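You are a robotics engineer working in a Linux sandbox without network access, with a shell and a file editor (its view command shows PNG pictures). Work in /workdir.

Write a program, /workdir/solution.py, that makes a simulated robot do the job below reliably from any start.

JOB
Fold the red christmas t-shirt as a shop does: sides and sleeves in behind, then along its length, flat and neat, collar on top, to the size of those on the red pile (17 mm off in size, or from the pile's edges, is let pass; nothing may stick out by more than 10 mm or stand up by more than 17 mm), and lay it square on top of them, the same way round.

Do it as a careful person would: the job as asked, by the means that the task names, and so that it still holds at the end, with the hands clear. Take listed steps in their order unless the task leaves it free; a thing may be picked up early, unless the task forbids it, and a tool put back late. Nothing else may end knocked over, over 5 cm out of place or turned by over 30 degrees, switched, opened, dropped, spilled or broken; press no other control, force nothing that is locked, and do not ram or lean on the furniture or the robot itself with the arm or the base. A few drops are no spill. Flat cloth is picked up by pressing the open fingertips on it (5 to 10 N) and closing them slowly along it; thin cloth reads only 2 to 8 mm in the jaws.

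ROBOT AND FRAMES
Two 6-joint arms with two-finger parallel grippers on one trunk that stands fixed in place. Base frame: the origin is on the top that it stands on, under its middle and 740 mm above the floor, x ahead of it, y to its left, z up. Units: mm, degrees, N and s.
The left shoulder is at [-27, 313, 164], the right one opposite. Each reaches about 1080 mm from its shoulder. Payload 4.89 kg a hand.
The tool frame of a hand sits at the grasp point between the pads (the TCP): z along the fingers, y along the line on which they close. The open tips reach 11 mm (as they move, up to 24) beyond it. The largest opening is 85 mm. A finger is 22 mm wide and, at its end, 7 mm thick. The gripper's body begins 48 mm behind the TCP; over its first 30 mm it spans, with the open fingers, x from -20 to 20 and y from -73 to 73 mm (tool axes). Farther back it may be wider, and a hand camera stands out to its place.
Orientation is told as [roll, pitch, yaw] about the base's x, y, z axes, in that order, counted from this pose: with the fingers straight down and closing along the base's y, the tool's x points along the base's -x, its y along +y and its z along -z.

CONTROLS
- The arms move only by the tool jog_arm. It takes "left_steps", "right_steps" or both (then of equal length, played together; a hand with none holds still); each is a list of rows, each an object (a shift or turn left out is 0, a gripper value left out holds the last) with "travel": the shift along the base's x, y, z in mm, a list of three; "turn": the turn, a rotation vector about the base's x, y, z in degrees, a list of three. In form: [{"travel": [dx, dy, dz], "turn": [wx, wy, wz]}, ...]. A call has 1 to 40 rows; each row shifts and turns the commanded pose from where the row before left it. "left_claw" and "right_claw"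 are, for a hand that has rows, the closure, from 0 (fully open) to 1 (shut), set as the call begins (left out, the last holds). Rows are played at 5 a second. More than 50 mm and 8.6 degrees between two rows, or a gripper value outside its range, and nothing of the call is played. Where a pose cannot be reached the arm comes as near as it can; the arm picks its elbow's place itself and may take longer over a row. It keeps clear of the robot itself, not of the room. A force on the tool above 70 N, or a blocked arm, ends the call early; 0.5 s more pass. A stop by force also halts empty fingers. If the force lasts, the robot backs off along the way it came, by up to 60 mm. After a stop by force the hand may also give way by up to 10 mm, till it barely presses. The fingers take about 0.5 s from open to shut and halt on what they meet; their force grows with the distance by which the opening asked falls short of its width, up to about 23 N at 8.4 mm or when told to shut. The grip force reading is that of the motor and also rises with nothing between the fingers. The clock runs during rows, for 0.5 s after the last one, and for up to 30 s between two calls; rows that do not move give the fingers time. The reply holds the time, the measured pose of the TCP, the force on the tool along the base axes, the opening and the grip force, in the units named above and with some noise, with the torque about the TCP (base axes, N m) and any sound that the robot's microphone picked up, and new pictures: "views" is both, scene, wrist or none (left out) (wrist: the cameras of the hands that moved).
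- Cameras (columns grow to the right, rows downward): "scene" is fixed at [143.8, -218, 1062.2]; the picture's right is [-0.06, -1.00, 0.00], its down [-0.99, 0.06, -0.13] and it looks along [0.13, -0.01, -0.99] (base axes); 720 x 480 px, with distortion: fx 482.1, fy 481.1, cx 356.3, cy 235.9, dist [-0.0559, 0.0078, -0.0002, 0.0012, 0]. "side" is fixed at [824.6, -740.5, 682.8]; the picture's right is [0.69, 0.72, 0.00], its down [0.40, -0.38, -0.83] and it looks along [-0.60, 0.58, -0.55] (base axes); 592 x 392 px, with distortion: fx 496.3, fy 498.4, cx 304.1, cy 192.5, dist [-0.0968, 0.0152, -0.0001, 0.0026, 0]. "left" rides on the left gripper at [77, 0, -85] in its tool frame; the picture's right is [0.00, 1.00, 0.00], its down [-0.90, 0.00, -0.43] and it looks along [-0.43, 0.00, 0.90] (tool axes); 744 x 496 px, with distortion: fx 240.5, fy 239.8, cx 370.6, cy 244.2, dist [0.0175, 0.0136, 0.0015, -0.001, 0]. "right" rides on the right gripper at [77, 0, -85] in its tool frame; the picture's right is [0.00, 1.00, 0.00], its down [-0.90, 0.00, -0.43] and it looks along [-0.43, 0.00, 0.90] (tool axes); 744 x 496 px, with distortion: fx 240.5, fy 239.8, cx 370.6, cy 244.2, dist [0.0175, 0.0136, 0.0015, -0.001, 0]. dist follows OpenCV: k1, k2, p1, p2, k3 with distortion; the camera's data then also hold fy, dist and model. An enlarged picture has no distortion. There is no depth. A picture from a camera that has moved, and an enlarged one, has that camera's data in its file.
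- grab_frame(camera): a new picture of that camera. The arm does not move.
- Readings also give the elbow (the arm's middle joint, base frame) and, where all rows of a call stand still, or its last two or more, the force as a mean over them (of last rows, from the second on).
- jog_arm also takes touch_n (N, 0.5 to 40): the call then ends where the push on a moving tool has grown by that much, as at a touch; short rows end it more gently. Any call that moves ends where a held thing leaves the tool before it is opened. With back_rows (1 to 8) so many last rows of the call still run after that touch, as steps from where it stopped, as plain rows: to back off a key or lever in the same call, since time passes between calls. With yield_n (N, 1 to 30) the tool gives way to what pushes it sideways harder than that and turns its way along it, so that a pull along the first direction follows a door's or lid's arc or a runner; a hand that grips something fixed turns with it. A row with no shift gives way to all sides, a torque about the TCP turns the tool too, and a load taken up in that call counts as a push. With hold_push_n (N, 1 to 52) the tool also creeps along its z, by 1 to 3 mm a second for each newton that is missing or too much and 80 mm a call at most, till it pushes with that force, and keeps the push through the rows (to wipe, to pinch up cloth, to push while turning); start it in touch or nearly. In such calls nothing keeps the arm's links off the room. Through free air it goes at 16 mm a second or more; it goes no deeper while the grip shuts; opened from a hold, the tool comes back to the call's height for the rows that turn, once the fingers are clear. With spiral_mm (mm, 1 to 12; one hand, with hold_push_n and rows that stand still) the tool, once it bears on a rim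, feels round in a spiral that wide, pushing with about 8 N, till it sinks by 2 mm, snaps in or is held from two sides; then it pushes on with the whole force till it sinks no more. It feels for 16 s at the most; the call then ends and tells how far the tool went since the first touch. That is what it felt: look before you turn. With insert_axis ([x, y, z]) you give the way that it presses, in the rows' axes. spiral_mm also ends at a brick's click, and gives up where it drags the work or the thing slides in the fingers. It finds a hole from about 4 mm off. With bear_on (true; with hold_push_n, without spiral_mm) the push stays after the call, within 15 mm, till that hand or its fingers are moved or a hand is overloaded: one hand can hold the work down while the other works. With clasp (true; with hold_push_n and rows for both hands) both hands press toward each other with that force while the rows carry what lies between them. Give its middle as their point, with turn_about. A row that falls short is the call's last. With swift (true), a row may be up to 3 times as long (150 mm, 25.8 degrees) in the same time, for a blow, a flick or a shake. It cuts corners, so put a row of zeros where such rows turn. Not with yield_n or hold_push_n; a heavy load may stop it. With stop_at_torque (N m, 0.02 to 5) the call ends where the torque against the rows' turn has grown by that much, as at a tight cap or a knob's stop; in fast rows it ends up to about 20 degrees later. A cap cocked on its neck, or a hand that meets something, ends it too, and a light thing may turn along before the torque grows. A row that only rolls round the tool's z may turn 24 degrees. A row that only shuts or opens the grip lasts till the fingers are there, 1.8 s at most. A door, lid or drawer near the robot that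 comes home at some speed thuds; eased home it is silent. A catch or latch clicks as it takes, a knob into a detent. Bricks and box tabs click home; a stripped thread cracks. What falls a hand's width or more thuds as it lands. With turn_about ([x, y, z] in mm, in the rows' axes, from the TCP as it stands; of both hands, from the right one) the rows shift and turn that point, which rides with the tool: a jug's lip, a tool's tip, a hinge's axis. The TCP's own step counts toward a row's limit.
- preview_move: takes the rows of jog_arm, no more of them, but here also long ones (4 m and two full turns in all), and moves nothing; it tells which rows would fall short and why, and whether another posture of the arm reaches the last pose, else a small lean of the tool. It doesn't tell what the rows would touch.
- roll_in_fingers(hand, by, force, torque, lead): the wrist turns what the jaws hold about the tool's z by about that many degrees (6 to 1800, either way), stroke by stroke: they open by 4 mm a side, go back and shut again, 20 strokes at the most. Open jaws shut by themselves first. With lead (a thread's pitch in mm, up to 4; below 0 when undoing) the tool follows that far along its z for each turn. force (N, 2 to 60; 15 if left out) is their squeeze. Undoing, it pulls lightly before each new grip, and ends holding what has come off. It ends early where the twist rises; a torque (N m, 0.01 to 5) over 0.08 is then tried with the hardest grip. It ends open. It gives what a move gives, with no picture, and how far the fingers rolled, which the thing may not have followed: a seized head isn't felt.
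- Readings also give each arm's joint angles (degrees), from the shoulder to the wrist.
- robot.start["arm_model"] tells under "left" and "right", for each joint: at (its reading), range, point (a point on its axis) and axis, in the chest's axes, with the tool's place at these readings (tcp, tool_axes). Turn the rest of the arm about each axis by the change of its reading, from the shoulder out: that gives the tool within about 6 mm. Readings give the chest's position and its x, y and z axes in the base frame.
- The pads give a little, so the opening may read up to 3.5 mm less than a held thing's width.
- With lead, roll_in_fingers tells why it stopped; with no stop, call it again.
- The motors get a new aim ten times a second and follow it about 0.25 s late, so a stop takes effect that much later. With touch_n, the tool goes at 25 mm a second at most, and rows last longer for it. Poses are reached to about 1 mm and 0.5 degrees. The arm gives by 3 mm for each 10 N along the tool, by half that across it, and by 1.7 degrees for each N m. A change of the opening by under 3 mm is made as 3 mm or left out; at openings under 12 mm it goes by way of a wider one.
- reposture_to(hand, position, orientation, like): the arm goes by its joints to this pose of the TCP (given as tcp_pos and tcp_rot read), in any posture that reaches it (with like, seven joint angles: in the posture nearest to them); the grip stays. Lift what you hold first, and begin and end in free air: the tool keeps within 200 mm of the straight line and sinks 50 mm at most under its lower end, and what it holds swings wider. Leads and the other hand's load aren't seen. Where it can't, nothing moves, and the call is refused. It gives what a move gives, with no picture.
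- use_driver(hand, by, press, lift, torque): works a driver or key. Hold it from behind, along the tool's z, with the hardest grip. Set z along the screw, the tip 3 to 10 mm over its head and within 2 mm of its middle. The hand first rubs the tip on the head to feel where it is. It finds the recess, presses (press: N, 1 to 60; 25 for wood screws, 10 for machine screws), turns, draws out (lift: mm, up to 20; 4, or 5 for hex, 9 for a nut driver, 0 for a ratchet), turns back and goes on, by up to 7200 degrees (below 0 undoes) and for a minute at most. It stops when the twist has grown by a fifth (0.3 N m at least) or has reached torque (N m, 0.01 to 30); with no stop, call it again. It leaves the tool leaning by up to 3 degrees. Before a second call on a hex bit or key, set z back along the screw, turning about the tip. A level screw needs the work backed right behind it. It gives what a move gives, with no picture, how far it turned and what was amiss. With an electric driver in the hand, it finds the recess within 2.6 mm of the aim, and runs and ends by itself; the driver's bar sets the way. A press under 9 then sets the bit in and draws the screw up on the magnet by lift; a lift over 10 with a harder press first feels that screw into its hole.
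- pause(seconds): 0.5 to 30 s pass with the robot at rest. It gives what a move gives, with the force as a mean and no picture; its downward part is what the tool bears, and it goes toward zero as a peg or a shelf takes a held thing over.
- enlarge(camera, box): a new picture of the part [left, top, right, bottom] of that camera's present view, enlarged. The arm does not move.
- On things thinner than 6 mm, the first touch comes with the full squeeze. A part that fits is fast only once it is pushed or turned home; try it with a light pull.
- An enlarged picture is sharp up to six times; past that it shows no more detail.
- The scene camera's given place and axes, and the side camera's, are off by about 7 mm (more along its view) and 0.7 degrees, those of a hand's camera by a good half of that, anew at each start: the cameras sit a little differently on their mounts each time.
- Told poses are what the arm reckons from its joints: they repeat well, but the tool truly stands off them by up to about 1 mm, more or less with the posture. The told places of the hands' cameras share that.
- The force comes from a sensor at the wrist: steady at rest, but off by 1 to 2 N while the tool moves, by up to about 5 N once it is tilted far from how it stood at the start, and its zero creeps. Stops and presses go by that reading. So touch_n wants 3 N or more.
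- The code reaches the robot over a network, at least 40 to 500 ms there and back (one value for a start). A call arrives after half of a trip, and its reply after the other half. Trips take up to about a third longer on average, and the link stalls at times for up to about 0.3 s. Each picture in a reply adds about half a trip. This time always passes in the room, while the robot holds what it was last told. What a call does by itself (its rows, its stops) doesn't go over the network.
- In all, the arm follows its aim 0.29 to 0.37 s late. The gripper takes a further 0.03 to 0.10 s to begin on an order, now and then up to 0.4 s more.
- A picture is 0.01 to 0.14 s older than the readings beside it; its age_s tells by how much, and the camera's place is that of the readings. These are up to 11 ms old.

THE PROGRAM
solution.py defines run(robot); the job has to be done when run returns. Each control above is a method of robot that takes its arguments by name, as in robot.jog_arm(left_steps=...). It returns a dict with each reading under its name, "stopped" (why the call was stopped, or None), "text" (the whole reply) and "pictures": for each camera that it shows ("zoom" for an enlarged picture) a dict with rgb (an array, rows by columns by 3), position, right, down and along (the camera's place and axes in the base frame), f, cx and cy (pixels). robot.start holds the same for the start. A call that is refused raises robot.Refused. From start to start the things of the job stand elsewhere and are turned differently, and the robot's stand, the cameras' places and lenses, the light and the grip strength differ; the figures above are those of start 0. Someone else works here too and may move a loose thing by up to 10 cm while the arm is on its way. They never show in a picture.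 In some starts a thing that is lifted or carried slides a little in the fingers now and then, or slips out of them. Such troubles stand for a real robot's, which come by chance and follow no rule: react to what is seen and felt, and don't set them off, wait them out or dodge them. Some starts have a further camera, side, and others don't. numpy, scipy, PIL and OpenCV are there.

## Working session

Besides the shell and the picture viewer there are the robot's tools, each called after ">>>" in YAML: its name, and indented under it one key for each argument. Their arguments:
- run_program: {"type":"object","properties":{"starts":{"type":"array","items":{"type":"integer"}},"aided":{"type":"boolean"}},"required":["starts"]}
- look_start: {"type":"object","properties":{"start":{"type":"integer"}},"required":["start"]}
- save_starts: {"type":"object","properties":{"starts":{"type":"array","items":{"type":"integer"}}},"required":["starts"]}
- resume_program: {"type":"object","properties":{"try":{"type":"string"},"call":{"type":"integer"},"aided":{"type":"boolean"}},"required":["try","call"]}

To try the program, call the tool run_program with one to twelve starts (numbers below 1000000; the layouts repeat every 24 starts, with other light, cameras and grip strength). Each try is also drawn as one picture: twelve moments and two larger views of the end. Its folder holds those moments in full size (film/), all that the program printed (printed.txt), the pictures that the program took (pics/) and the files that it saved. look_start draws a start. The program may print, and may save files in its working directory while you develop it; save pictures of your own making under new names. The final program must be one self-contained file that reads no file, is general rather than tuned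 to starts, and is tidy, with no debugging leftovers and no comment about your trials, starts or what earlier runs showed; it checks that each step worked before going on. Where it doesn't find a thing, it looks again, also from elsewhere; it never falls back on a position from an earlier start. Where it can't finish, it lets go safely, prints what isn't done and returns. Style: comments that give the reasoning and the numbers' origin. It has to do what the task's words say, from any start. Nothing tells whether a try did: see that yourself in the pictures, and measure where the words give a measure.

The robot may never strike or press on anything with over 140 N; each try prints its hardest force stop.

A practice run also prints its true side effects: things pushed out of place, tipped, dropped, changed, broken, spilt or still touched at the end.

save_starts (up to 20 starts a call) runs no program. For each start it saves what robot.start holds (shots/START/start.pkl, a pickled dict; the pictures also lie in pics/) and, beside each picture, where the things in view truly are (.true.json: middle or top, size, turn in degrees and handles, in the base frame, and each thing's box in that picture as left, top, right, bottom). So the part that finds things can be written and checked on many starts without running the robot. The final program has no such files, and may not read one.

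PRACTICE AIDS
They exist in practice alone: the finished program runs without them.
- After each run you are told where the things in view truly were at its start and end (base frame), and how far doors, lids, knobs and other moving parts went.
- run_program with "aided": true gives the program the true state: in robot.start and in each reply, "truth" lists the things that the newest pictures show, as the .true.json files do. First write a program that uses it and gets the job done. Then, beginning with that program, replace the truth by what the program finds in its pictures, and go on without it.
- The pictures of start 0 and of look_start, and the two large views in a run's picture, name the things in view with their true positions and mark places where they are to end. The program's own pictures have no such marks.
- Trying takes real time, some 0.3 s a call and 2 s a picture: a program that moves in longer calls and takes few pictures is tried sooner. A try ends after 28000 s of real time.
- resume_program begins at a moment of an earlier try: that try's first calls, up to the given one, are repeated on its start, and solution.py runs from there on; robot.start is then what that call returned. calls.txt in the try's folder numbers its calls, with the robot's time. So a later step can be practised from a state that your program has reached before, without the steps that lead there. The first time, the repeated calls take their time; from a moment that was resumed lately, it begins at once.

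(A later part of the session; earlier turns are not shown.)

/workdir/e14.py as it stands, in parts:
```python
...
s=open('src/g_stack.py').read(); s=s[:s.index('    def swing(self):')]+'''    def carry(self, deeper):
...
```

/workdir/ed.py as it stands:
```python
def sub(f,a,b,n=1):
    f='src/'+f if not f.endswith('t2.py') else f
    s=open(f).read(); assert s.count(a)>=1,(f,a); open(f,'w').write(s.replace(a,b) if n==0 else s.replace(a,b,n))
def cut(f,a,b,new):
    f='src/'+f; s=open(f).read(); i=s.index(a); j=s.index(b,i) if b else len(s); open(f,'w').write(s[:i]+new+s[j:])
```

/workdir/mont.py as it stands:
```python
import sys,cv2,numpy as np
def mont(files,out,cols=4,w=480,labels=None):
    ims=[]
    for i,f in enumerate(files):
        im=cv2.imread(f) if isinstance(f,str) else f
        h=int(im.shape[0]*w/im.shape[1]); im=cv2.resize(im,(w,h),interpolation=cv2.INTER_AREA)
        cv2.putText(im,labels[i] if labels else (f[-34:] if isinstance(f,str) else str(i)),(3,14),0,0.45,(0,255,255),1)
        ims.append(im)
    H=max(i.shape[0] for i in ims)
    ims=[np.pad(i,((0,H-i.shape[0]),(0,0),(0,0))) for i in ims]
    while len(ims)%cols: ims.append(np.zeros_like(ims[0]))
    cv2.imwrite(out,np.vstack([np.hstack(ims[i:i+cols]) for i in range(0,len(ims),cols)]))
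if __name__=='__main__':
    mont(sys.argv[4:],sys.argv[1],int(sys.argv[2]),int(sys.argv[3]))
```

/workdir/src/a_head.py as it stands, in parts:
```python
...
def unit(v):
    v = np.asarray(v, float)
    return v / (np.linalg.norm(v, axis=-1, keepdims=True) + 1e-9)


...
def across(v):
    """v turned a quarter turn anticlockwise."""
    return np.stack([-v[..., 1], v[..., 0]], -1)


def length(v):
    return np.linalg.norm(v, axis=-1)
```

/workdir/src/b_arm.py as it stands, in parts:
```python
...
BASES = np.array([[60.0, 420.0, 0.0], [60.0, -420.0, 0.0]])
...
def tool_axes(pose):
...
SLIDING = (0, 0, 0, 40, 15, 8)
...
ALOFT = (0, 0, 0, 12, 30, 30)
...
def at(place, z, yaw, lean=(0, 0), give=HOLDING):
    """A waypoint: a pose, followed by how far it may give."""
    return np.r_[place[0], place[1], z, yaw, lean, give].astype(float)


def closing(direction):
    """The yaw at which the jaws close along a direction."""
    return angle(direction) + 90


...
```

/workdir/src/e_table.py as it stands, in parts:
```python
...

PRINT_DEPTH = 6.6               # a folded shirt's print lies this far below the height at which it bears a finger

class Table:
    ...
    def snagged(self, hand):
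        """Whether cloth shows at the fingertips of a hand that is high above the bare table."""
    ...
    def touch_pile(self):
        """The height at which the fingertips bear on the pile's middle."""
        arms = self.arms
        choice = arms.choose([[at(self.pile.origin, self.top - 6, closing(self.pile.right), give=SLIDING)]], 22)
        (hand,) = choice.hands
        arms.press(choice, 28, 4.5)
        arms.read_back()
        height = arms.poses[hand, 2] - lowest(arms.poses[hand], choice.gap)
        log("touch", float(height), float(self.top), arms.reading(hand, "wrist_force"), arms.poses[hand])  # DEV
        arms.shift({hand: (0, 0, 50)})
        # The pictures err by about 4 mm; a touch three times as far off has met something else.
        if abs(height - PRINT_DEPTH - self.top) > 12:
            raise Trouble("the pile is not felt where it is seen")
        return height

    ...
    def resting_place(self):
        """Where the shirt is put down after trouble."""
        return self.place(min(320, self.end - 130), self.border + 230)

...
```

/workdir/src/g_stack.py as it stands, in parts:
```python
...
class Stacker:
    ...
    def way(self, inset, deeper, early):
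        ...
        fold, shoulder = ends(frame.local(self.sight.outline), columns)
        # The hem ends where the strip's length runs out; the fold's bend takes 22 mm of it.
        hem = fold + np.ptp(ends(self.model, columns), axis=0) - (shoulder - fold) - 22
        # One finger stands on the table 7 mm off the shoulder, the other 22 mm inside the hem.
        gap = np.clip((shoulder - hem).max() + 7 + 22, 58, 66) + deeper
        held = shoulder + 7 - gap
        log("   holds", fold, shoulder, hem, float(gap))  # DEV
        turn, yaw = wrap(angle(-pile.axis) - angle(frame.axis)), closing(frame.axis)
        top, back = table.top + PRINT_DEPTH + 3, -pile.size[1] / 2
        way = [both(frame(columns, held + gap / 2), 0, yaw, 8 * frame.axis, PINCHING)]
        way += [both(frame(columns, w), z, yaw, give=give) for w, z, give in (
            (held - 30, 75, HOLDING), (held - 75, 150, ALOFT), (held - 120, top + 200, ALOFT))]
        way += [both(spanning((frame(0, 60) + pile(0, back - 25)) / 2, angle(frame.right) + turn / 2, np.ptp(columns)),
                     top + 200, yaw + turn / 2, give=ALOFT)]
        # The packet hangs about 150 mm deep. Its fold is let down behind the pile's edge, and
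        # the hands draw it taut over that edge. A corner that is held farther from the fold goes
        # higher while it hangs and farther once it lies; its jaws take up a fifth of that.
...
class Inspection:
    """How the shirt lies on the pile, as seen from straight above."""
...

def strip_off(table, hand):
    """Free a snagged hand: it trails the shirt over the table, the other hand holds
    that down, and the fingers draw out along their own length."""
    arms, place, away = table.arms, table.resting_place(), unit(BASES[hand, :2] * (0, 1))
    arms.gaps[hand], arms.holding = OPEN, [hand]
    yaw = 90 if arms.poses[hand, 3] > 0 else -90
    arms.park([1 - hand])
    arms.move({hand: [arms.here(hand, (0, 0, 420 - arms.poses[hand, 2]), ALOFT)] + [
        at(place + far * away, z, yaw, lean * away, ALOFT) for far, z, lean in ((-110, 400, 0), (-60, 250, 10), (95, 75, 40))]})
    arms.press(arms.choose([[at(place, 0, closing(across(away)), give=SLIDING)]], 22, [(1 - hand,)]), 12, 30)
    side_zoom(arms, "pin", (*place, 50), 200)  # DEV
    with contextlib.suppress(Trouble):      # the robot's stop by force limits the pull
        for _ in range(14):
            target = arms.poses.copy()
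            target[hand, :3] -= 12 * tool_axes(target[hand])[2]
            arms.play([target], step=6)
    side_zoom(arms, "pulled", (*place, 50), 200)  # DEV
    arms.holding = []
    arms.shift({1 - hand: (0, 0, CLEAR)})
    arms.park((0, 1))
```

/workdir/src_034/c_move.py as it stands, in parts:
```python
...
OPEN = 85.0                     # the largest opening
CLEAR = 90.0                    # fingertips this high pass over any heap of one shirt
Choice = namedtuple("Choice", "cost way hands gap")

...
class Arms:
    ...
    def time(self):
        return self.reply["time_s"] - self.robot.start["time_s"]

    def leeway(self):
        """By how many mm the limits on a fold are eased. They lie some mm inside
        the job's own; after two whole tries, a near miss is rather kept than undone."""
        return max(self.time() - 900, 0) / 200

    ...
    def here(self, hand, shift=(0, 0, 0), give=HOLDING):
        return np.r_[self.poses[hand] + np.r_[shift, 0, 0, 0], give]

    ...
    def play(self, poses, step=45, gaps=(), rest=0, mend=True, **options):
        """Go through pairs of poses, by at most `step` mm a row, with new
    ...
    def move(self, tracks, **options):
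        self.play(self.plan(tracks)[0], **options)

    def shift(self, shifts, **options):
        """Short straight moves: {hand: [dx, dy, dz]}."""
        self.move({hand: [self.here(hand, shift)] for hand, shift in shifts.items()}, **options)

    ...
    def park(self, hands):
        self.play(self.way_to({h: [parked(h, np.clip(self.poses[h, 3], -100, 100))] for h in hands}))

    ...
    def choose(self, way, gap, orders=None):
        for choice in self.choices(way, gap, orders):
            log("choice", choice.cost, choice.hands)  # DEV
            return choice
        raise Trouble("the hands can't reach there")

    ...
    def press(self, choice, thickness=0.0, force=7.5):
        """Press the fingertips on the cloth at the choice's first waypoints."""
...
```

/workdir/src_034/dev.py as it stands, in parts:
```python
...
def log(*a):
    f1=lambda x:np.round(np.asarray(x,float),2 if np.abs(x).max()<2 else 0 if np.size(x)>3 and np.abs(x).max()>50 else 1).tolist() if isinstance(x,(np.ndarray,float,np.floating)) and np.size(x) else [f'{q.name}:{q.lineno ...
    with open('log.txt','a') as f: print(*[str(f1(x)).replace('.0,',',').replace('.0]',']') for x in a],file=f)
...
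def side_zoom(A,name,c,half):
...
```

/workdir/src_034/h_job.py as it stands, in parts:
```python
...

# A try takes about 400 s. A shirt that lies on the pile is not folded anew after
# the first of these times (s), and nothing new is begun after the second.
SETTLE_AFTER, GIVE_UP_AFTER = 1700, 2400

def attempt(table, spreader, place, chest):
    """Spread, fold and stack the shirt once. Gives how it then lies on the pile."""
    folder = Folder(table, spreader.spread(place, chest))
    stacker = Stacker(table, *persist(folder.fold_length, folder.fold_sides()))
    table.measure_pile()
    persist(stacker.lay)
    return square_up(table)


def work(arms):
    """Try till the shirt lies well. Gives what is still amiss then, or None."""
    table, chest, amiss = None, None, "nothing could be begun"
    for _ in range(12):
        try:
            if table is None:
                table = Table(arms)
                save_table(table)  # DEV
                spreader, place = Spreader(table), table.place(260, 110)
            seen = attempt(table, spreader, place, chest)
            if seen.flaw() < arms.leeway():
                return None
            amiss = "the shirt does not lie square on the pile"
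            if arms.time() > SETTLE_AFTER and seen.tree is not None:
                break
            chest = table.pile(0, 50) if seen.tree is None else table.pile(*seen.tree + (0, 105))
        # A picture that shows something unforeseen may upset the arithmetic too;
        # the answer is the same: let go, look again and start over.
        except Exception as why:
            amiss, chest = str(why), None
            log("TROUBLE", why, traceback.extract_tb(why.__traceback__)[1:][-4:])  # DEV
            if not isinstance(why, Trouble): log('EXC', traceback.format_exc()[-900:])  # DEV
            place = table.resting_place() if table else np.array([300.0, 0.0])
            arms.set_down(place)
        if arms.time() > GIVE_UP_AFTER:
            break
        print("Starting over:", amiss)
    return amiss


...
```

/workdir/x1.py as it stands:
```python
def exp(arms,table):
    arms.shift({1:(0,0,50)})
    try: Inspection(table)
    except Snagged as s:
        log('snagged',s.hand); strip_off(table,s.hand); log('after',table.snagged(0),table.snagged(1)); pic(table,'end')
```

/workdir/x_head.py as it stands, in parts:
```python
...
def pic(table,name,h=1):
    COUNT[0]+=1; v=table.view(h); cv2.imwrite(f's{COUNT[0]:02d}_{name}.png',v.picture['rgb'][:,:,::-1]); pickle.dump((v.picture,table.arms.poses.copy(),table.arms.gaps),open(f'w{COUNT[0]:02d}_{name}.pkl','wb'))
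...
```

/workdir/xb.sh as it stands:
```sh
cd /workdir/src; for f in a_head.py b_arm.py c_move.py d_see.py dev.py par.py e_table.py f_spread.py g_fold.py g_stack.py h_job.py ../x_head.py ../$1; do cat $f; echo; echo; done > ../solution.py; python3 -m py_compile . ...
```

```bash
cd /workdir; cat src/d_see.py
```

```text
# ---------------------------------------------------------------------------
# Seeing. Pictures are redrawn as maps of a level plane, in base coordinates.
# ---------------------------------------------------------------------------

CELL = 1.5                      # mm; about a hand camera's pixel from 360 mm
MAP = np.stack(np.meshgrid(np.arange(-150, 720, CELL), np.arange(-680, 680, CELL), indexing="ij"), -1)
SPACING = 4.0                   # mm between the points of an outline


class Frame:
    """A place and a direction on the table: w counts along it, u to its right."""

    def __init__(self, origin, axis):
        self.origin, self.axis = np.array(origin, float), unit(axis)
        self.right = -across(self.axis)

    def __call__(self, u, w):
        return self.origin + np.multiply.outer(u, self.right) + np.multiply.outer(w, self.axis)

    def local(self, points):
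        return (points - self.origin) @ np.stack([self.right, self.axis], -1)


class Box(Frame):
    """The smallest rectangle round some points, its axis nearest to `hint`."""

    def __init__(self, points, hint):
        turn = cv2.minAreaRect(points.astype(np.float32))[2]
        axes = heading(turn + 90.0 * np.arange(4))
        super().__init__((0, 0), axes[np.argmax(axes @ hint)])
        inside = self.local(points)
        self.origin = self(*(inside.min(0) + inside.max(0)) / 2)
        self.size = np.ptp(inside, axis=0)

    def corners(self, margin=0.0):
        return self(*(np.array([[-1, -1], [1, -1], [1, 1], [-1, 1]]) * (self.size / 2 + margin)).T)

    def distance(self, points):
        """How far points lie outside the rectangle (below 0 inside)."""
        out = np.abs(self.local(points)) - self.size / 2
        return length(np.maximum(out, 0)) + np.minimum(out.max(-1), 0)


def cells(points):
    """Points as OpenCV wants them on a map."""
    return np.round((points - MAP[0, 0]) / CELL)[..., ::-1].astype(np.int32)


def filled(polygon):
    return cv2.fillPoly(np.zeros(MAP.shape[:2], np.uint8), [cells(polygon)], 1) > 0


def resampled(loop):
    """A closed line as evenly spaced points, anticlockwise."""
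    if (across(loop) * np.roll(loop, -1, 0)).sum() < 0:
        loop = loop[::-1]
    loop = np.r_[loop, loop[:1]]
    arc = np.r_[0, np.cumsum(length(np.diff(loop, axis=0)))]
    steps = np.arange(0, arc[-1] - SPACING / 2, SPACING)
    return np.stack([np.interp(steps, arc, loop[:, k]) for k in (0, 1)], -1)


def outward(loop, reach=2):
    return -across(unit(np.roll(loop, -reach, 0) - np.roll(loop, reach, 0)))


def outlines(mask, least_area):
    """The outlines of a mask's patches, largest first."""
    found = cv2.findContours(mask.astype(np.uint8), cv2.RETR_EXTERNAL, cv2.CHAIN_APPROX_NONE)[0]
    loops = []
    for contour in sorted(found, key=cv2.contourArea, reverse=True):
        if cv2.contourArea(contour) * CELL ** 2 >= least_area:
            loop = MAP[contour[:, 0, 1], contour[:, 0, 0]]
            loop = resampled(ndimage.gaussian_filter1d(loop, 1.0, axis=0, mode="wrap"))
            loops.append(loop + outward(loop) * CELL / 2)   # the contour runs through the last cells inside
    return loops


def redness(rgb):
    """About 0.7 on the cloth and near 0 on the table, in light and shade alike."""
    return (rgb[..., 0] - rgb[..., 1:].max(-1)) / (rgb[..., 0] + 8)


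RED = 0.3                       # the redness of an even mix of cloth and table


class View:
    """A picture with its camera; `mount` corrects the camera's told place
    (mm) and axes (degrees), and `balls` are the robot's links at the time."""

    def __init__(self, picture, mount=np.zeros(6), balls=STAND_BALLS, radii=STAND_RADIUS):
        self.picture, self.balls, self.radii = picture, balls, radii
        axes = np.stack([picture[k] for k in ("right", "down", "along")], -1)
        self.place = picture["position"] + axes @ mount[:3]
        self.axes = axes @ Rotation.from_rotvec(mount[3:], degrees=True).as_matrix()
        self.maps = {}

    def pixels(self, points, z):
        p = self.picture
        ray = (points - self.place[:2]) @ self.axes[:2] + (z - self.place[2]) * self.axes[2]
        x, y = (ray[..., k] / np.maximum(ray[..., 2], 1) for k in (0, 1))
        k1, k2, p1, p2, k3 = p.get("dist", np.zeros(5))
        r2 = np.minimum(x * x + y * y, 5)
        scale = 1 + r2 * (k1 + r2 * (k2 + r2 * k3))
        return (p["f"] * (x * scale + 2 * p1 * x * y + p2 * (r2 + 2 * x * x)) + p["cx"],
                p.get("fy", p["f"]) * (y * scale + p1 * (r2 + 2 * y * y) + 2 * p2 * x * y) + p["cy"])

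    def map(self, z):
        """The colours of the plane at height z; black outside the picture."""
        if z not in self.maps:
            columns, rows = (np.float32(v) for v in self.pixels(MAP, z))
            rgb = cv2.remap(np.float32(self.picture["rgb"]), columns, rows, cv2.INTER_LINEAR)
            self.maps[z] = cv2.GaussianBlur(rgb, (0, 0), 0.8)
        return self.maps[z]

    def red(self, z):
        return ndimage.binary_opening(redness(self.map(z)) > RED)

    def shows(self, points, z):
        """Whether points are in the picture and not behind the robot."""
        columns, rows = self.pixels(points, z)
        height, width = self.picture["rgb"].shape[:2]
        rays = np.c_[points, np.full(len(points), z)] - self.place
        balls = self.balls - self.place
        depth = unit(rays) @ balls.T
        hidden = ((depth > self.radii + 40) & (depth < length(rays)[:, None])
                  & (length(balls) ** 2 - depth ** 2 < self.radii ** 2)).any(1)
        return ~hidden & (columns > 5) & (columns < width - 5) & (rows > 5) & (rows < height - 5)

    def onto(self, points, z, new_z):
        """Where points of the map at height z lie if they truly are at new_z."""
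        return self.place[:2] + (points - self.place[:2]) * (new_z - self.place[2]) / (z - self.place[2])

    def trees(self, z):
        """The middles of the printed trees: green patches on a white disc."""
        rgb = self.map(z)
        green = (rgb[..., 1] - rgb[..., 0]) / (rgb[..., 1] + 8) > 0.13
        green &= rgb[..., 1] > rgb[..., 2]
        labels, count = ndimage.label(ndimage.binary_closing(ndimage.binary_opening(green), iterations=5))
        areas = np.bincount(labels.ravel()) * CELL ** 2
        return [MAP[labels == k].mean(0) for k in range(1, count + 1) if 500 < areas[k] < 5000]


# ---------------------------------------------------------------------------
# The shirt and the pile
# ---------------------------------------------------------------------------

# Half of the shirt as it lies flat, measured in pictures: u from its middle
# line, w from its hem.
HEM_CORNER, ARMPIT, CUFF_CORNER = np.array([160.0, 0]), np.array([162.0, 257]), np.array([200.0, 250])
SLEEVE_TIP, SHOULDER, NECK = np.array([243.0, 338]), np.array([130.0, 400]), np.array([47.0, 437])
HALF = np.array([HEM_CORNER, ARMPIT, CUFF_CORNER, SLEEVE_TIP, SHOULDER, NECK, (25, 429), (0, 427)])
PATTERN = resampled(np.r_[HALF, HALF[-2::-1] * (-1, 1)])
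PRINT_RADIUS, PRINT_W = 67.0, 280.0
FOLDED = np.array([182.0, 222.0])   # only to know the pile by; its size is then measured


def find_pile(view, z):
    """Among the printed trees, the one that a red rectangle surrounds best:
    (score from 0 to 1, the tree's place, the rectangle), or None."""
    u, w = (g.ravel() for g in np.meshgrid(np.arange(-125, 126, 6.0), np.arange(-145, 146, 6.0)))
    tree_w = -55.0                  # the tree lies this far from the pile's middle, away from the collar
    out = np.maximum(np.abs(u) - FOLDED[0] / 2, np.abs(w) - FOLDED[1] / 2)
    disc = np.hypot(u, w - tree_w) - PRINT_RADIUS
    inside, outside = (out < -6) & (disc > 6) & (w < 90), (out > 8) | (disc < -8)
    red, best = view.red(z), None
    for tree in view.trees(z):
        for turn in range(0, 360, 4):
            frame = Frame(tree - tree_w * heading(turn), heading(turn))
            column, row = np.clip(cells(frame(u, w)), 0, np.array(red.shape[::-1]) - 1).T
            score = red[row, column][inside].mean() - red[row, column][outside].mean()
            if best is None or score > best[0]:
                best = score, tree, frame
    if best is None:
        return None
    return best[0], best[1], Box(best[2](*(FOLDED / 2 * [[-1, -1], [1, -1], [1, 1], [-1, 1]]).T), best[2].axis)


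def depth_in(loop, points):
    """How far points lie inside an outline (below 0 outside)."""
    distance, nearest = spatial.cKDTree(loop).query(points)
    return distance * np.sign(((loop[nearest] - points) * outward(loop)[nearest]).sum(-1))


CLOTH_Z = 3.0                   # the height of a flat shirt's outline


class Sight:
    """The shirt in one picture: its outline, and which points of it are true
    edges rather than the end of what shows."""

    def __init__(self, view, red, outline, seen):
        self.view, self.red, self.outline, self.seen = view, red, outline, seen
        self.middle = MAP[filled(outline)].mean(0)
        self.search, self.normals = spatial.cKDTree(outline), outward(outline)
        self.frame = self.off = None

    def compare(self, model, frame):
        """For each point of a model outline: its place, the nearest point of
        this outline, and how far off that is (99 if it is no such edge)."""
        points = frame(*model.T)
        off, nearest = self.search.query(points)
        facing = ((frame(*outward(model).T) - frame.origin) * self.normals[nearest]).sum(1)
        return points, nearest, np.where(self.seen[nearest] & (facing > 0.7), off, 99)

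    def settle(self, model, frame, part=1.0):
        """Shift and turn a frame till that part of the model lies on the outline."""
        for tolerance in (20, 14, 10, 7, 7):
            points, nearest, off = self.compare(model, frame)
            weight, normal = part * np.exp(-(off / tolerance) ** 2 / 2), self.normals[nearest]
            middle = np.average(points, 0, part + np.zeros(len(points)))
            rows = np.c_[normal, (across(points - middle) * normal).sum(1) / 200]
            error = ((self.outline[nearest] - points) * normal).sum(1)
            step = np.linalg.solve((rows.T * weight) @ rows + 0.5 * np.eye(3), (rows.T * weight) @ error)
            frame = Frame(frame.origin + step[:2] + across(frame.origin - middle) * step[2] / 200,
                          frame.axis + across(frame.axis) * step[2] / 200)
        return frame

    def find(self, model, part, frame):
        """Where a part of a model outline lies, near a frame; and the share of it that agrees."""
        frames = [self.settle(model, Frame(frame(0, w), frame.axis), part) for w in (0, -20, 20)]
        return max(((f, (self.compare(model, f)[2][part] < 6).mean()) for f in frames), key=lambda found: found[1])

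    def guesses(self):
        """Frames in which 160 mm of the outline look like the pattern round a corner."""
        window, count = np.arange(-20, 21), len(self.outline)
        pieces = (self.outline @ (1, 1j))[(np.arange(count)[:, None] + window) % count]
        middles = pieces.mean(1)
        pieces = pieces - middles[:, None]
        for corner in [c * (side, 1) for c in (HEM_CORNER, SLEEVE_TIP, NECK) for side in (-1, 1)]:
            piece = (PATTERN @ (1, 1j))[(np.argmin(length(PATTERN - corner)) + window) % len(PATTERN)]
            match = pieces @ np.conj(piece - piece.mean())
            misfit = (np.abs(pieces) ** 2).sum(1) - 2 * np.abs(match)
            dips = np.flatnonzero(misfit == ndimage.minimum_filter1d(misfit, 15, mode="wrap"))
            for k in dips[np.argsort(misfit[dips])][:4]:
                turn = match[k] / abs(match[k])
                origin = middles[k] - turn * piece.mean()
                yield Frame((origin.real, origin.imag), (-turn.imag, turn.real))

    def fit(self, flat_x, guesses):
        """Lay the flat pattern on the outline so that as much of it as possible
        agrees. Only between the two flat_x need the cloth lie flat."""
        self.seen = self.seen & (self.outline[:, 0] > flat_x[0])

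        def score(frame):
            points, _, off = self.compare(PATTERN, frame)
            stray = depth_in(PATTERN, frame.local(self.outline)) < -25
            missing = (depth_in(self.outline, points) < -20) & (points[:, 0] > flat_x[0] + 30) & (points[:, 0] < flat_x[1])
            return np.exp(-(off / 8) ** 2 / 2).sum() - 0.3 * stray.sum() - 0.4 * missing.sum()

        self.frame = max((self.settle(PATTERN, guess) for guess in guesses), key=score)
        self.off = self.compare(PATTERN, self.frame)[2]
        snap_sight(self)  # DEV

    def agreement(self, part):
        """The share of a part of the pattern that the outline follows."""
        return (self.off[part] < 9).sum() / max(len(self.off[part]), 1)

    def print_shows(self, frame):
        """Whether the cloth is not all red where the print would be."""
        inside = ndimage.binary_erosion(filled(self.outline), iterations=5)
        inside &= length(MAP - frame(0, PRINT_W)) < PRINT_RADIUS + 10
        return (inside & ~self.red).sum() * CELL ** 2 > 120

    def hem(self, flat_from, expected):
        """A straight edge from whose ends two sides run off squarely, the
        trunk's width apart, can only be the hem. Gives those ends, or None.
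        Where the hem is expected to show, it may be less straight and square."""
        line, count = self.outline, len(self.outline)
        sharp = self.sharpness(8)
        corners = np.flatnonzero((sharp == ndimage.maximum_filter1d(sharp, 13, mode="wrap")) & (sharp > 7))
        found = []
        for i, j in itertools.permutations(corners, 2):
            frame = Frame(line[i], across(line[j] - line[i]))
            bow = np.abs(frame.local(line[np.arange(i, i + (j - i) % count) % count])[:, 1]).max()
            # Room is left for a turned corner, and for pleats along the trunk; for
            # deeper ones where the cloth is known not to be bunched up.
            pleats = 58 if min(line[i, 0], line[j, 0]) > flat_from + 80 > 0 else 30
            # The sides are followed for 100 mm, or for 70 if they run into bunched cloth.
            for last in (26, 18):
                sides = frame.local(line[np.array([i - np.arange(8, last), j + np.arange(8, last)]) % count])
                doubt = bow + 1.5 * np.abs(angle(sides[:, -1] - sides[:, 0]) - 90).max()
                width = sides[1, :, 0].mean() - sides[0, :, 0].mean()
                if doubt < (55 if expected else 29) and -pleats < width - 2 * HEM_CORNER[0] < 12:
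                    found.append((doubt, i, j))
        return line[list(min(found)[1:])] if found else None

    def sharpness(self, reach):
        """How far each point stands out from the chord between its neighbours."""
        chord = (np.roll(self.outline, reach, 0) + np.roll(self.outline, -reach, 0)) / 2
        return ((self.outline - chord) * self.normals).sum(1)

    def tip(self, k):
        """Outline point k as a tip: its place and the way into the cloth."""
        near = self.outline[(k + np.arange(-12, 13)) % len(self.outline)]
        return self.outline[k], unit(near.mean(0) - self.outline[k])

    def farthest(self, direction, near, reach):
        """The outline's tip in a direction, within reach of a place; or None."""
        close = length(self.outline - near) < reach
        if close.any():
            return self.tip(np.argmax(np.where(close, self.outline @ direction, -np.inf)))
        return None

    def corner(self, local):
        """The outline's tip at a corner of the pattern, if that corner lies flat."""
        place, near = self.frame(*local), length(PATTERN - local) < 50
        tip = self.farthest(self.frame(*unit(local - (0, 200))) - self.frame.origin, place, 50)
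        if tip is None or not self.seen.any():
            return None
        # A pleat may have shifted the corner; it then still has the pattern's shape.
        off = spatial.cKDTree(self.outline[self.seen]).query(self.frame(*PATTERN[near].T) + tip[0] - place)[0]
        return tip if self.agreement(near) > 0.6 or (off < 8).mean() > 0.85 else None

    def tips(self):
        """The outline's tips, those that stand out most first."""
        score = length(self.outline - self.middle) + 2 * self.sharpness(10)
        score = np.where(ndimage.minimum_filter1d(self.seen, 5, mode="wrap"), score, 0)
        peaks = np.flatnonzero((score == ndimage.maximum_filter1d(score, 21, mode="wrap")) & (score > 0))
        return [self.tip(k) for k in peaks[np.argsort(-score[peaks])]]
```

```bash
cd /workdir; cp -r src src_035; cat > e1.py <<'EOF'
from ed import *
sub('e_table.py','PRINT_DEPTH = 6.6               # a folded shirt\'s print lies this far below the height at which it bears a finger',
 'PRINT_DEPTH = 2.8               # the pile\'s print shows this far below the height at which the pile bears a finger')
sub('e_table.py','arms.press(choice, 28, 4.5)','arms.press(choice, 22, 4.5)')
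sub('e_table.py','- self.top) > 12:','- self.top) > 11:')
sub('g_stack.py','table.top + PRINT_DEPTH + 3','table.top + 10')
sub('c_move.py','''        the job's own; after two whole tries, a near miss is rather kept than undone."""
        return max(self.time() - 900, 0) / 200''','''        the job's own; after two whole tries, a near miss is rather kept than undone."""
        return np.clip((self.time() - 2 * TRY_TIME) / 200, 0, 3.5)''')
sub('c_move.py','''Choice = namedtuple(''','''TRY_TIME = 600.0                # about the seconds that it takes to spread, fold and stack the shirt once
GIVE_UP_AFTER = 3.5 * TRY_TIME  # nothing new is begun after this
Choice = namedtuple(''')
cut('h_job.py','# A try takes about 400 s.','def attempt(','')
sub('h_job.py','if arms.time() > SETTLE_AFTER and seen.tree is not None:','''# There is no time left to fold it anew, and it is better on the pile than half open.
            if arms.time() > GIVE_UP_AFTER - TRY_TIME / 2 and seen.tree is not None:''')
sub('h_job.py','''        # A picture that shows something unforeseen''','''        except Snagged as why:
            amiss, chest, place = str(why), None, table.resting_place()
            log("TROUBLE", why)  # DEV
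            if not strip_off(table, why.hand):
                break
        # A picture that shows something unforeseen''')
EOF
python3 e1.py; cat x_head.py; sed -n 1,30p src/h_job.py; sh xb.sh x1.py; tail -5 runs/034_start188/calls.txt; sed -n 248,256p runs/034_start188/calls.txt | cut -c1-200
```

```text
def restore(robot,d='/workdir/runs/034_start188/'):
    global SIDE
    s=pickle.load(open(d+'table.pkl','rb')); arms=Arms(robot); table=Table.__new__(Table); table.__dict__.update(s); table.arms=arms
    table.pile=Box(*s['pile']); table.fence(table.wall); arms.pile=table.pile; arms.gaps=[30.0,85.0]; SIDE=s.get('sidecam'); robot.start.setdefault('pictures',{})
    return arms,table
def F(arms,name):
    log('F',name,*[arms.reading(h,k).tolist() for h in (0,1) for k in ('wrist_force',)],arms.reading(1,'wrist_torque').tolist(),float(arms.reading(1,'finger_gap')),TRUTH.get('top_z'))
def pic(table,name,h=1):
    COUNT[0]+=1; v=table.view(h); cv2.imwrite(f's{COUNT[0]:02d}_{name}.png',v.picture['rgb'][:,:,::-1]); pickle.dump((v.picture,table.arms.poses.copy(),table.arms.gaps),open(f'w{COUNT[0]:02d}_{name}.pkl','wb'))
def run(robot):
    try: exp(*restore(robot))
    except Done: pass
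    except Exception as e: log('EXC',traceback.format_exc()[-900:]); print('EXC',str(e)[:150])
# ---------------------------------------------------------------------------
# The job
# ---------------------------------------------------------------------------

def attempt(table, spreader, place, chest):
    """Spread, fold and stack the shirt once. Gives how it then lies on the pile."""
    folder = Folder(table, spreader.spread(place, chest))
    stacker = Stacker(table, *persist(folder.fold_length, folder.fold_sides()))
    table.measure_pile()
    persist(stacker.lay)
    return square_up(table)


def work(arms):
    """Try till the shirt lies well. Gives what is still amiss then, or None."""
    table, chest, amiss = None, None, "nothing could be begun"
    for _ in range(12):
        try:
            if table is None:
                table = Table(arms)
                save_table(table)  # DEV
                spreader, place = Spreader(table), table.place(260, 110)
            seen = attempt(table, spreader, place, chest)
            if seen.flaw() < arms.leeway():
                return None
            amiss = "the shirt does not lie square on the pile"
            # There is no time left to fold it anew, and it is better on the pile than half open.
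            if arms.time() > GIVE_UP_AFTER - TRY_TIME / 2 and seen.tree is not None:
                break
            chest = table.pile(0, 50) if seen.tree is None else table.pile(*seen.tree + (0, 105))
539 682.5 s preview_move
540 685.5 s jog_arm
541 685.7 s grab_frame
542 686.1 s grab_frame
543 686.4 s enlarge
248 384.5 s jog_arm
249 385.5 s jog_arm
250 386.6 s jog_arm
251 386.8 s preview_move
252 388.0 s jog_arm
253 388.2 s preview_move
254 389.4 s jog_arm
255 389.6 s preview_move
256 392.1 s jog_arm
```

```bash
cd /workdir; cat > e2.py <<'EOF'
from ed import *
cut('g_stack.py','def strip_off(',None,'''def strip_off(table, hand):
    """Free a snagged hand: it trails the shirt over the table, the other hand holds that
    down, and the fingers draw out along their own length. Gives whether the hand is free."""
    arms, place, away = table.arms, table.resting_place(), unit(BASES[hand, :2] * (0, 1))
    arms.gaps[hand], arms.holding, yaw = OPEN, [hand], 90 if arms.poses[hand, 3] > 0 else -90
    with contextlib.suppress(Trouble):      # the robot's stop by force limits the pull
        arms.park([1 - hand])
        arms.move({hand: [arms.here(hand, (0, 0, 420 - arms.poses[hand, 2]), ALOFT)] + [
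            at(place + far * away, z, yaw, lean * away, ALOFT) for far, z, lean in ((-110, 400, 0), (-60, 250, 10), (95, 75, 40))]})
        arms.press(arms.choose([[at(place, 0, closing(across(away)), give=SLIDING)]], 22, [(1 - hand,)]), 12, 30)
        side_zoom(arms, "pin", (*place, 50), 200)  # DEV
        for _ in range(14):
            target = arms.poses.copy()
            target[hand, :3] -= 12 * tool_axes(target[hand])[2]
            arms.play([target], step=6)
    side_zoom(arms, "pulled", (*place, 50), 200)  # DEV
    arms.holding = []
    with contextlib.suppress(Trouble):
        arms.park((0, 1))
        return not table.snagged(hand)
    return False
''')
EOF
python3 e2.py; cat > x1.py <<'EOF'
def exp(arms,table):
    arms.shift({1:(0,0,50)})
    try: Inspection(table)
    except Snagged as s:
        log('snagged',s.hand); log('free',strip_off(table,s.hand)); pic(table,'end')
EOF
sh xb.sh x1.py; cat src/par.py
```

```text
P=dict(tmax=820)
```

>>> resume_program:
  try: "034_start188"
  call: 252
  aided: true

```text
start 188: the program ran to its end; ended at 440 s after 44 calls; force stops 0; side effects: xmas tee is still touched; picture: runs/038_start188/film.png
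truly, at the start (base frame, mm): red christmas t-shirt middle [243.0, 8.0, 26.0], its own corners (two of the hem, then the upper outer ends) [[260.0, 0.0, 1.0], [228.0, 59.0, 1.0], [208.0, 96.0, 5.0], [306.0, -68.0, 1.0]], the middle of its top edge [247.0, 123.0, 1.0], 24% lying open
truly, at the end (base frame, mm): red christmas t-shirt middle [339.0, -538.0, 105.0], its own corners (two of the hem, then the upper outer ends) [[178.0, -467.0, 2.0], [399.0, -415.0, 7.0], [383.0, -615.0, 71.0], [240.0, -598.0, 125.0]], the middle of its top edge [371.0, -522.0, 210.0], 32% lying open; folded red t-shirt middle [264.0, -224.0, 31.0], turned -70.0 degrees; folded red t-shirt middle [272.0, -215.0, 10.0], turned -72.0 degrees
```

```bash
cd /workdir; cut -c1-210 runs/038_start188/log.txt | grep -v "^    T" | tail -50; ls runs/038_start188; python3 -c "
from mont import mont; import glob,cv2
f=sorted(glob.glob('runs/038_start188/s*.png')); mont([cv2.imread(x) for x in f],'v/m.png',3,500,f)"
```

```text
   <module>/exp 389.4 | [340,568,260,0,0,0] F[0,0,0] 30.0/0 | [314,-194,88,21,0,-1] F[0,0,-1] 84.7/0
   __init__/look 392.1 | [340,567,260,0,0,0] F[-1,0,1] 30.3/0 | [380,-223,300,0,15,0] F[1,0,-1] 84.7/0
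snag 1 25
snagged 1
   strip_off/park 394.5 | [340,567,260,-1,0,0] F[-1,-1,0] 30.3/0 | [381,-223,299,0,15,0] F[-1,1,-1] 84.7/0
   exp/strip_off 400.9 | [340,567,260,-1,0,0] F[0,0,0] 30.3/0 | [320,35,75,90,0,-40] F[-1,0,1] 85.1/0
choice 0.45 [0]
   strip_off/press 405.7 | [320,130,12,-90,0,0] F[0,0,2] 21.8/0 | [320,35,75,90,0,-40] F[-1,0,2] 85.1/0
   strip_off/press 406.8 | [320,130,9,-90,0,0] F[0,0,3] 21.8/0 | [320,35,75,90,0,-40] F[0,0,2] 85.1/0
   strip_off/press 407.8 | [320,130,7,-90,0,0] F[-1,0,4] 21.8/0 | [320,35,75,90,0,-40] F[0,0,2] 85.1/0
   strip_off/press 408.9 | [320,130,5,-90,0,0] F[-1,1,6] 22.6/0 | [320,35,75,90,0,-40] F[-1,0,2] 85.1/0
   strip_off/press 410.0 | [320,130,4,-90,0,0] F[-1,2,9] 22.9/1 | [320,35,75,90,0,-40] F[0,0,2] 85.1/0
   strip_off/press 411.0 | [320,130,2,-90,0,0] F[0,3,12] 23.3/1 | [320,35,75,90,0,-40] F[0,0,2] 85.1/0
   strip_off/press 412.1 | [320,130,1,-90,0,0] F[1,3,15] 24.1/2 | [320,35,75,90,0,-40] F[0,0,2] 85.1/0
   strip_off/press 413.1 | [320,130,-1,-90,0,0] F[2,2,18] 24.4/3 | [320,35,75,90,0,-40] F[0,0,2] 85.1/0
   strip_off/press 414.9 | [320,130,-3,-90,0,0] F[2,4,21] 24.8/4 | [320,35,75,90,0,-40] F[0,0,2] 85.1/0
   exp/strip_off 416.4 | [320,130,-3,-90,0,0] F[2,3,21] 24.8/4 | [320,28,84,90,0,-40] F[0,0,1] 85.1/0
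   exp/strip_off 417.7 | [320,130,-3,-90,0,0] F[2,4,21] 24.8/4 | [320,20,93,90,0,-40] F[0,0,1] 85.1/0
   exp/strip_off 419.0 | [320,130,-3,-90,0,0] F[3,4,21] 24.8/4 | [320,12,103,90,0,-40] F[-1,0,1] 85.1/0
   exp/strip_off 420.4 | [320,130,-3,-90,0,0] F[2,4,20] 24.8/4 | [320,4,112,90,0,-40] F[-1,0,1] 85.1/0
   exp/strip_off 421.7 | [320,130,-3,-90,0,0] F[2,3,21] 24.8/4 | [320,-3,121,90,0,-40] F[0,0,1] 85.1/0
   exp/strip_off 422.9 | [320,130,-3,-90,0,0] F[2,2,20] 24.8/4 | [320,-11,130,90,0,-40] F[0,1,0] 84.7/0
   exp/strip_off 424.2 | [320,130,-3,-90,0,0] F[2,0,21] 24.8/4 | [320,-19,139,90,0,-40] F[-1,3,-2] 84.0/0
   exp/strip_off 425.4 | [320,130,-3,-90,0,0] F[2,-3,21] 24.8/3 | [320,-26,149,90,0,-40] F[0,6,-4] 83.2/0
   exp/strip_off 426.7 | [320,130,-3,-90,0,0] F[0,-6,21] 24.8/3 | [320,-34,158,90,0,-40] F[0,9,-7] 82.5/0
   exp/strip_off 428.0 | [320,130,-3,-90,0,0] F[-1,-10,20] 24.8/2 | [320,-42,167,90,0,-40] F[1,12,-11] 81.0/0
   exp/strip_off 429.2 | [320,130,-3,-90,0,0] F[-2,-10,18] 24.8/0 | [320,-50,176,90,0,-40] F[0,11,-10] 81.8/0
   exp/strip_off 430.5 | [320,130,-3,-90,0,0] F[-2,-13,20] 25.2/2 | [320,-57,185,90,0,-40] F[1,15,-13] 80.3/0
   exp/strip_off 431.8 | [320,130,-3,-90,0,0] F[-2,-13,20] 24.8/1 | [320,-65,195,90,0,-40] F[1,15,-13] 80.7/0
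   exp/strip_off 433.0 | [320,130,-3,-90,0,0] F[-3,-17,20] 25.2/1 | [320,-73,204,90,0,-40] F[2,18,-16] 79.9/0
   strip_off/park 435.9 | [340,567,260,-90,0,0] F[0,-2,0] 21.5/0 | [340,-567,260,90,1,0] F[0,2,1] 85.1/0
    ! ['stopped in row 6 (left hand): the held thing left the tool; the commanded pose is now the measured one']
   strip_off/park 439.4 | [340,567,260,-90,0,0] F[0,0,-1] 21.5/0 | [340,-567,260,90,1,0] F[0,0,-1] 85.1/0
snag 1 21
free False
calls.txt
film
film.png
log.txt
pics
printed.txt
s01_zpin.png
s02_zpulled.png
s03_end.png
solution.py
w03_end.pkl
```

View /workdir/v/m.png

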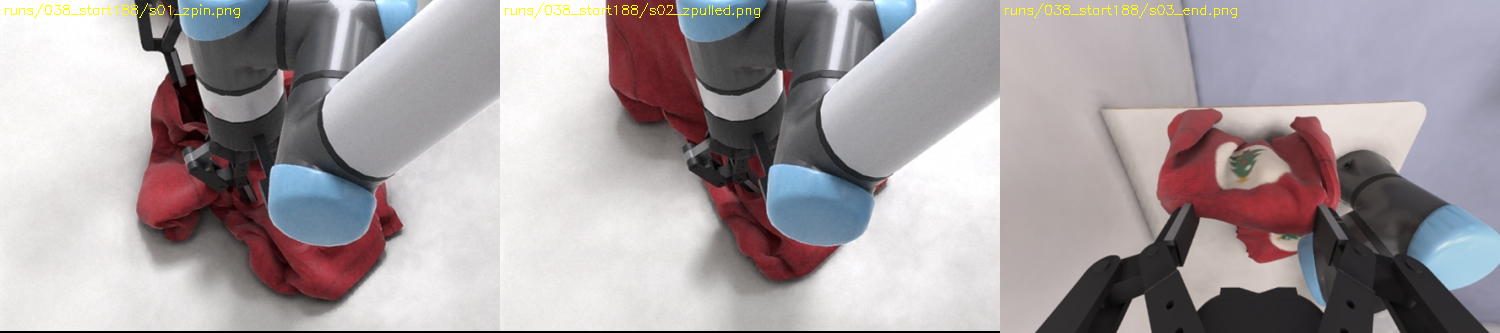

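```bash
cd /workdir; ls runs/034_start168 | tr '\n' ' ' | cut -c1-900; echo; ls -d runs/03[5-7]*; for r in runs/035* runs/036*; do ls $r | tr '\n' ' '; echo; done; grep -n "^drag" -A16 runs/034_start188/log.txt | grep -v "   T" | cut -c1-170 | sed -n 1,22p;  python3 -c "
import cv2,numpy as np
im=cv2.imread('runs/038_start188/s03_end.png'); cv2.imwrite('v/m.png',cv2.resize(im[220:400,200:560],None,fx=4,fy=4,interpolation=cv2.INTER_CUBIC))"
```

```text
calls.txt film film.png log.txt pics printed.txt s01_pile.png s02_shirt.png s03_tail.png s04_shirt.png s05_tail.png s06_shirt.png s07_shirt.png s08_shirt.png s09_half.png s10_half.png s11_half.png s12_strip.png s13_zstrip.png s14_arc.png s15_pile.png s16_packet.png s17_zpacket.png s18_zheld.png s19_final.png s21_final.png s23_final.png s25_final.png s27_final.png s29_final.png s31_final.png s33_final.png s35_zfinal.png s36_final.png s38_zafter.png solution.py table.pkl w20_final.pkl w22_final.pkl w24_final.pkl w26_final.pkl w28_final.pkl w30_final.pkl w32_final.pkl w34_final.pkl w37_final.pkl 

runs/035_start188
runs/036_start188
runs/037_start168
runs/037_start184
runs/037_start185
runs/037_start190
calls.txt film film.png log.txt pics printed.txt s01_up50.png s02_zup50.png s03_zpinned.png solution.py w01_up50.pkl 
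calls.txt film film.png log.txt pics printed.txt s01_shut.png s02_end.png s03_zend.png solution.py w01_shut.pkl w02_end.pkl 
255:drag [-14.2, 3] [0, 45] 0.0
256-choice 0.1 [1]
257-   drag/press 331.6 | [340,567,260,0,0,0] F[-1,0,0] 30.3/0 | [264,-209,81,21,6,2] F[0,0,0] 85.1/0
259-   drag/press 332.9 | [340,567,260,0,0,0] F[-1,0,0] 30.3/0 | [264,-209,51,21,6,2] F[0,0,0] 85.1/0
261-   drag/press 334.0 | [340,567,260,0,0,0] F[-1,0,0] 30.3/0 | [264,-209,50,21,6,2] F[0,0,0] 85.1/0
263-   drag/press 335.0 | [340,567,260,0,0,0] F[-1,0,0] 30.3/0 | [264,-209,47,21,6,2] F[-1,0,0] 85.1/0
265-   drag/press 336.1 | [340,567,260,0,0,0] F[-1,0,0] 30.3/0 | [264,-209,44,21,6,2] F[0,0,0] 85.1/0
267-   drag/press 337.1 | [340,567,260,0,0,0] F[-1,0,0] 30.3/0 | [264,-209,41,21,6,2] F[0,0,1] 85.1/0
269-   drag/press 338.2 | [340,567,260,0,0,0] F[-1,0,0] 30.3/0 | [264,-209,38,21,6,2] F[0,-1,3] 85.1/0
271-   nudge/drag 340.0 | [340,567,260,0,0,0] F[-1,0,0] 30.3/0 | [306,-193,37,21,0,0] F[-2,-1,2] 85.1/0
--
280:drag [-12, -72] [24.4, 0] -0.49
281-choice 1.59 [1]
282-   drag/press 348.7 | [340,567,260,0,0,0] F[-1,0,0] 30.3/0 | [194,-238,84,21,21,8] F[0,0,0] 85.1/0
284-   drag/press 349.9 | [340,567,260,0,0,0] F[-1,0,0] 30.3/0 | [194,-238,54,21,21,8] F[0,0,1] 85.1/0
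286-   drag/press 351.0 | [340,567,260,0,0,0] F[-1,0,0] 30.3/0 | [194,-238,54,21,21,8] F[0,0,0] 85.1/0
288-   drag/press 352.1 | [340,567,260,0,0,0] F[0,0,1] 30.3/0 | [194,-238,51,21,21,8] F[0,0,0] 85.1/0
290-   drag/press 353.1 | [340,567,260,0,0,0] F[-1,0,0] 30.3/0 | [194,-238,48,21,21,8] F[0,0,1] 85.1/0
292-   drag/press 354.2 | [340,567,260,0,0,0] F[0,0,1] 30.3/0 | [194,-238,46,21,21,8] F[0,0,2] 85.1/0
294-   nudge/drag 355.7 | [340,567,260,0,0,0] F[0,0,1] 30.3/0 | [203,-260,45,20,17,6] F[-1,2,1] 85.5/0
296-   nudge/drag 357.2 | [340,567,260,0,0,0] F[0,0,0] 30.3/0 | [203,-260,95,20,23,9] F[0,0,-1] 85.1/0
--
```

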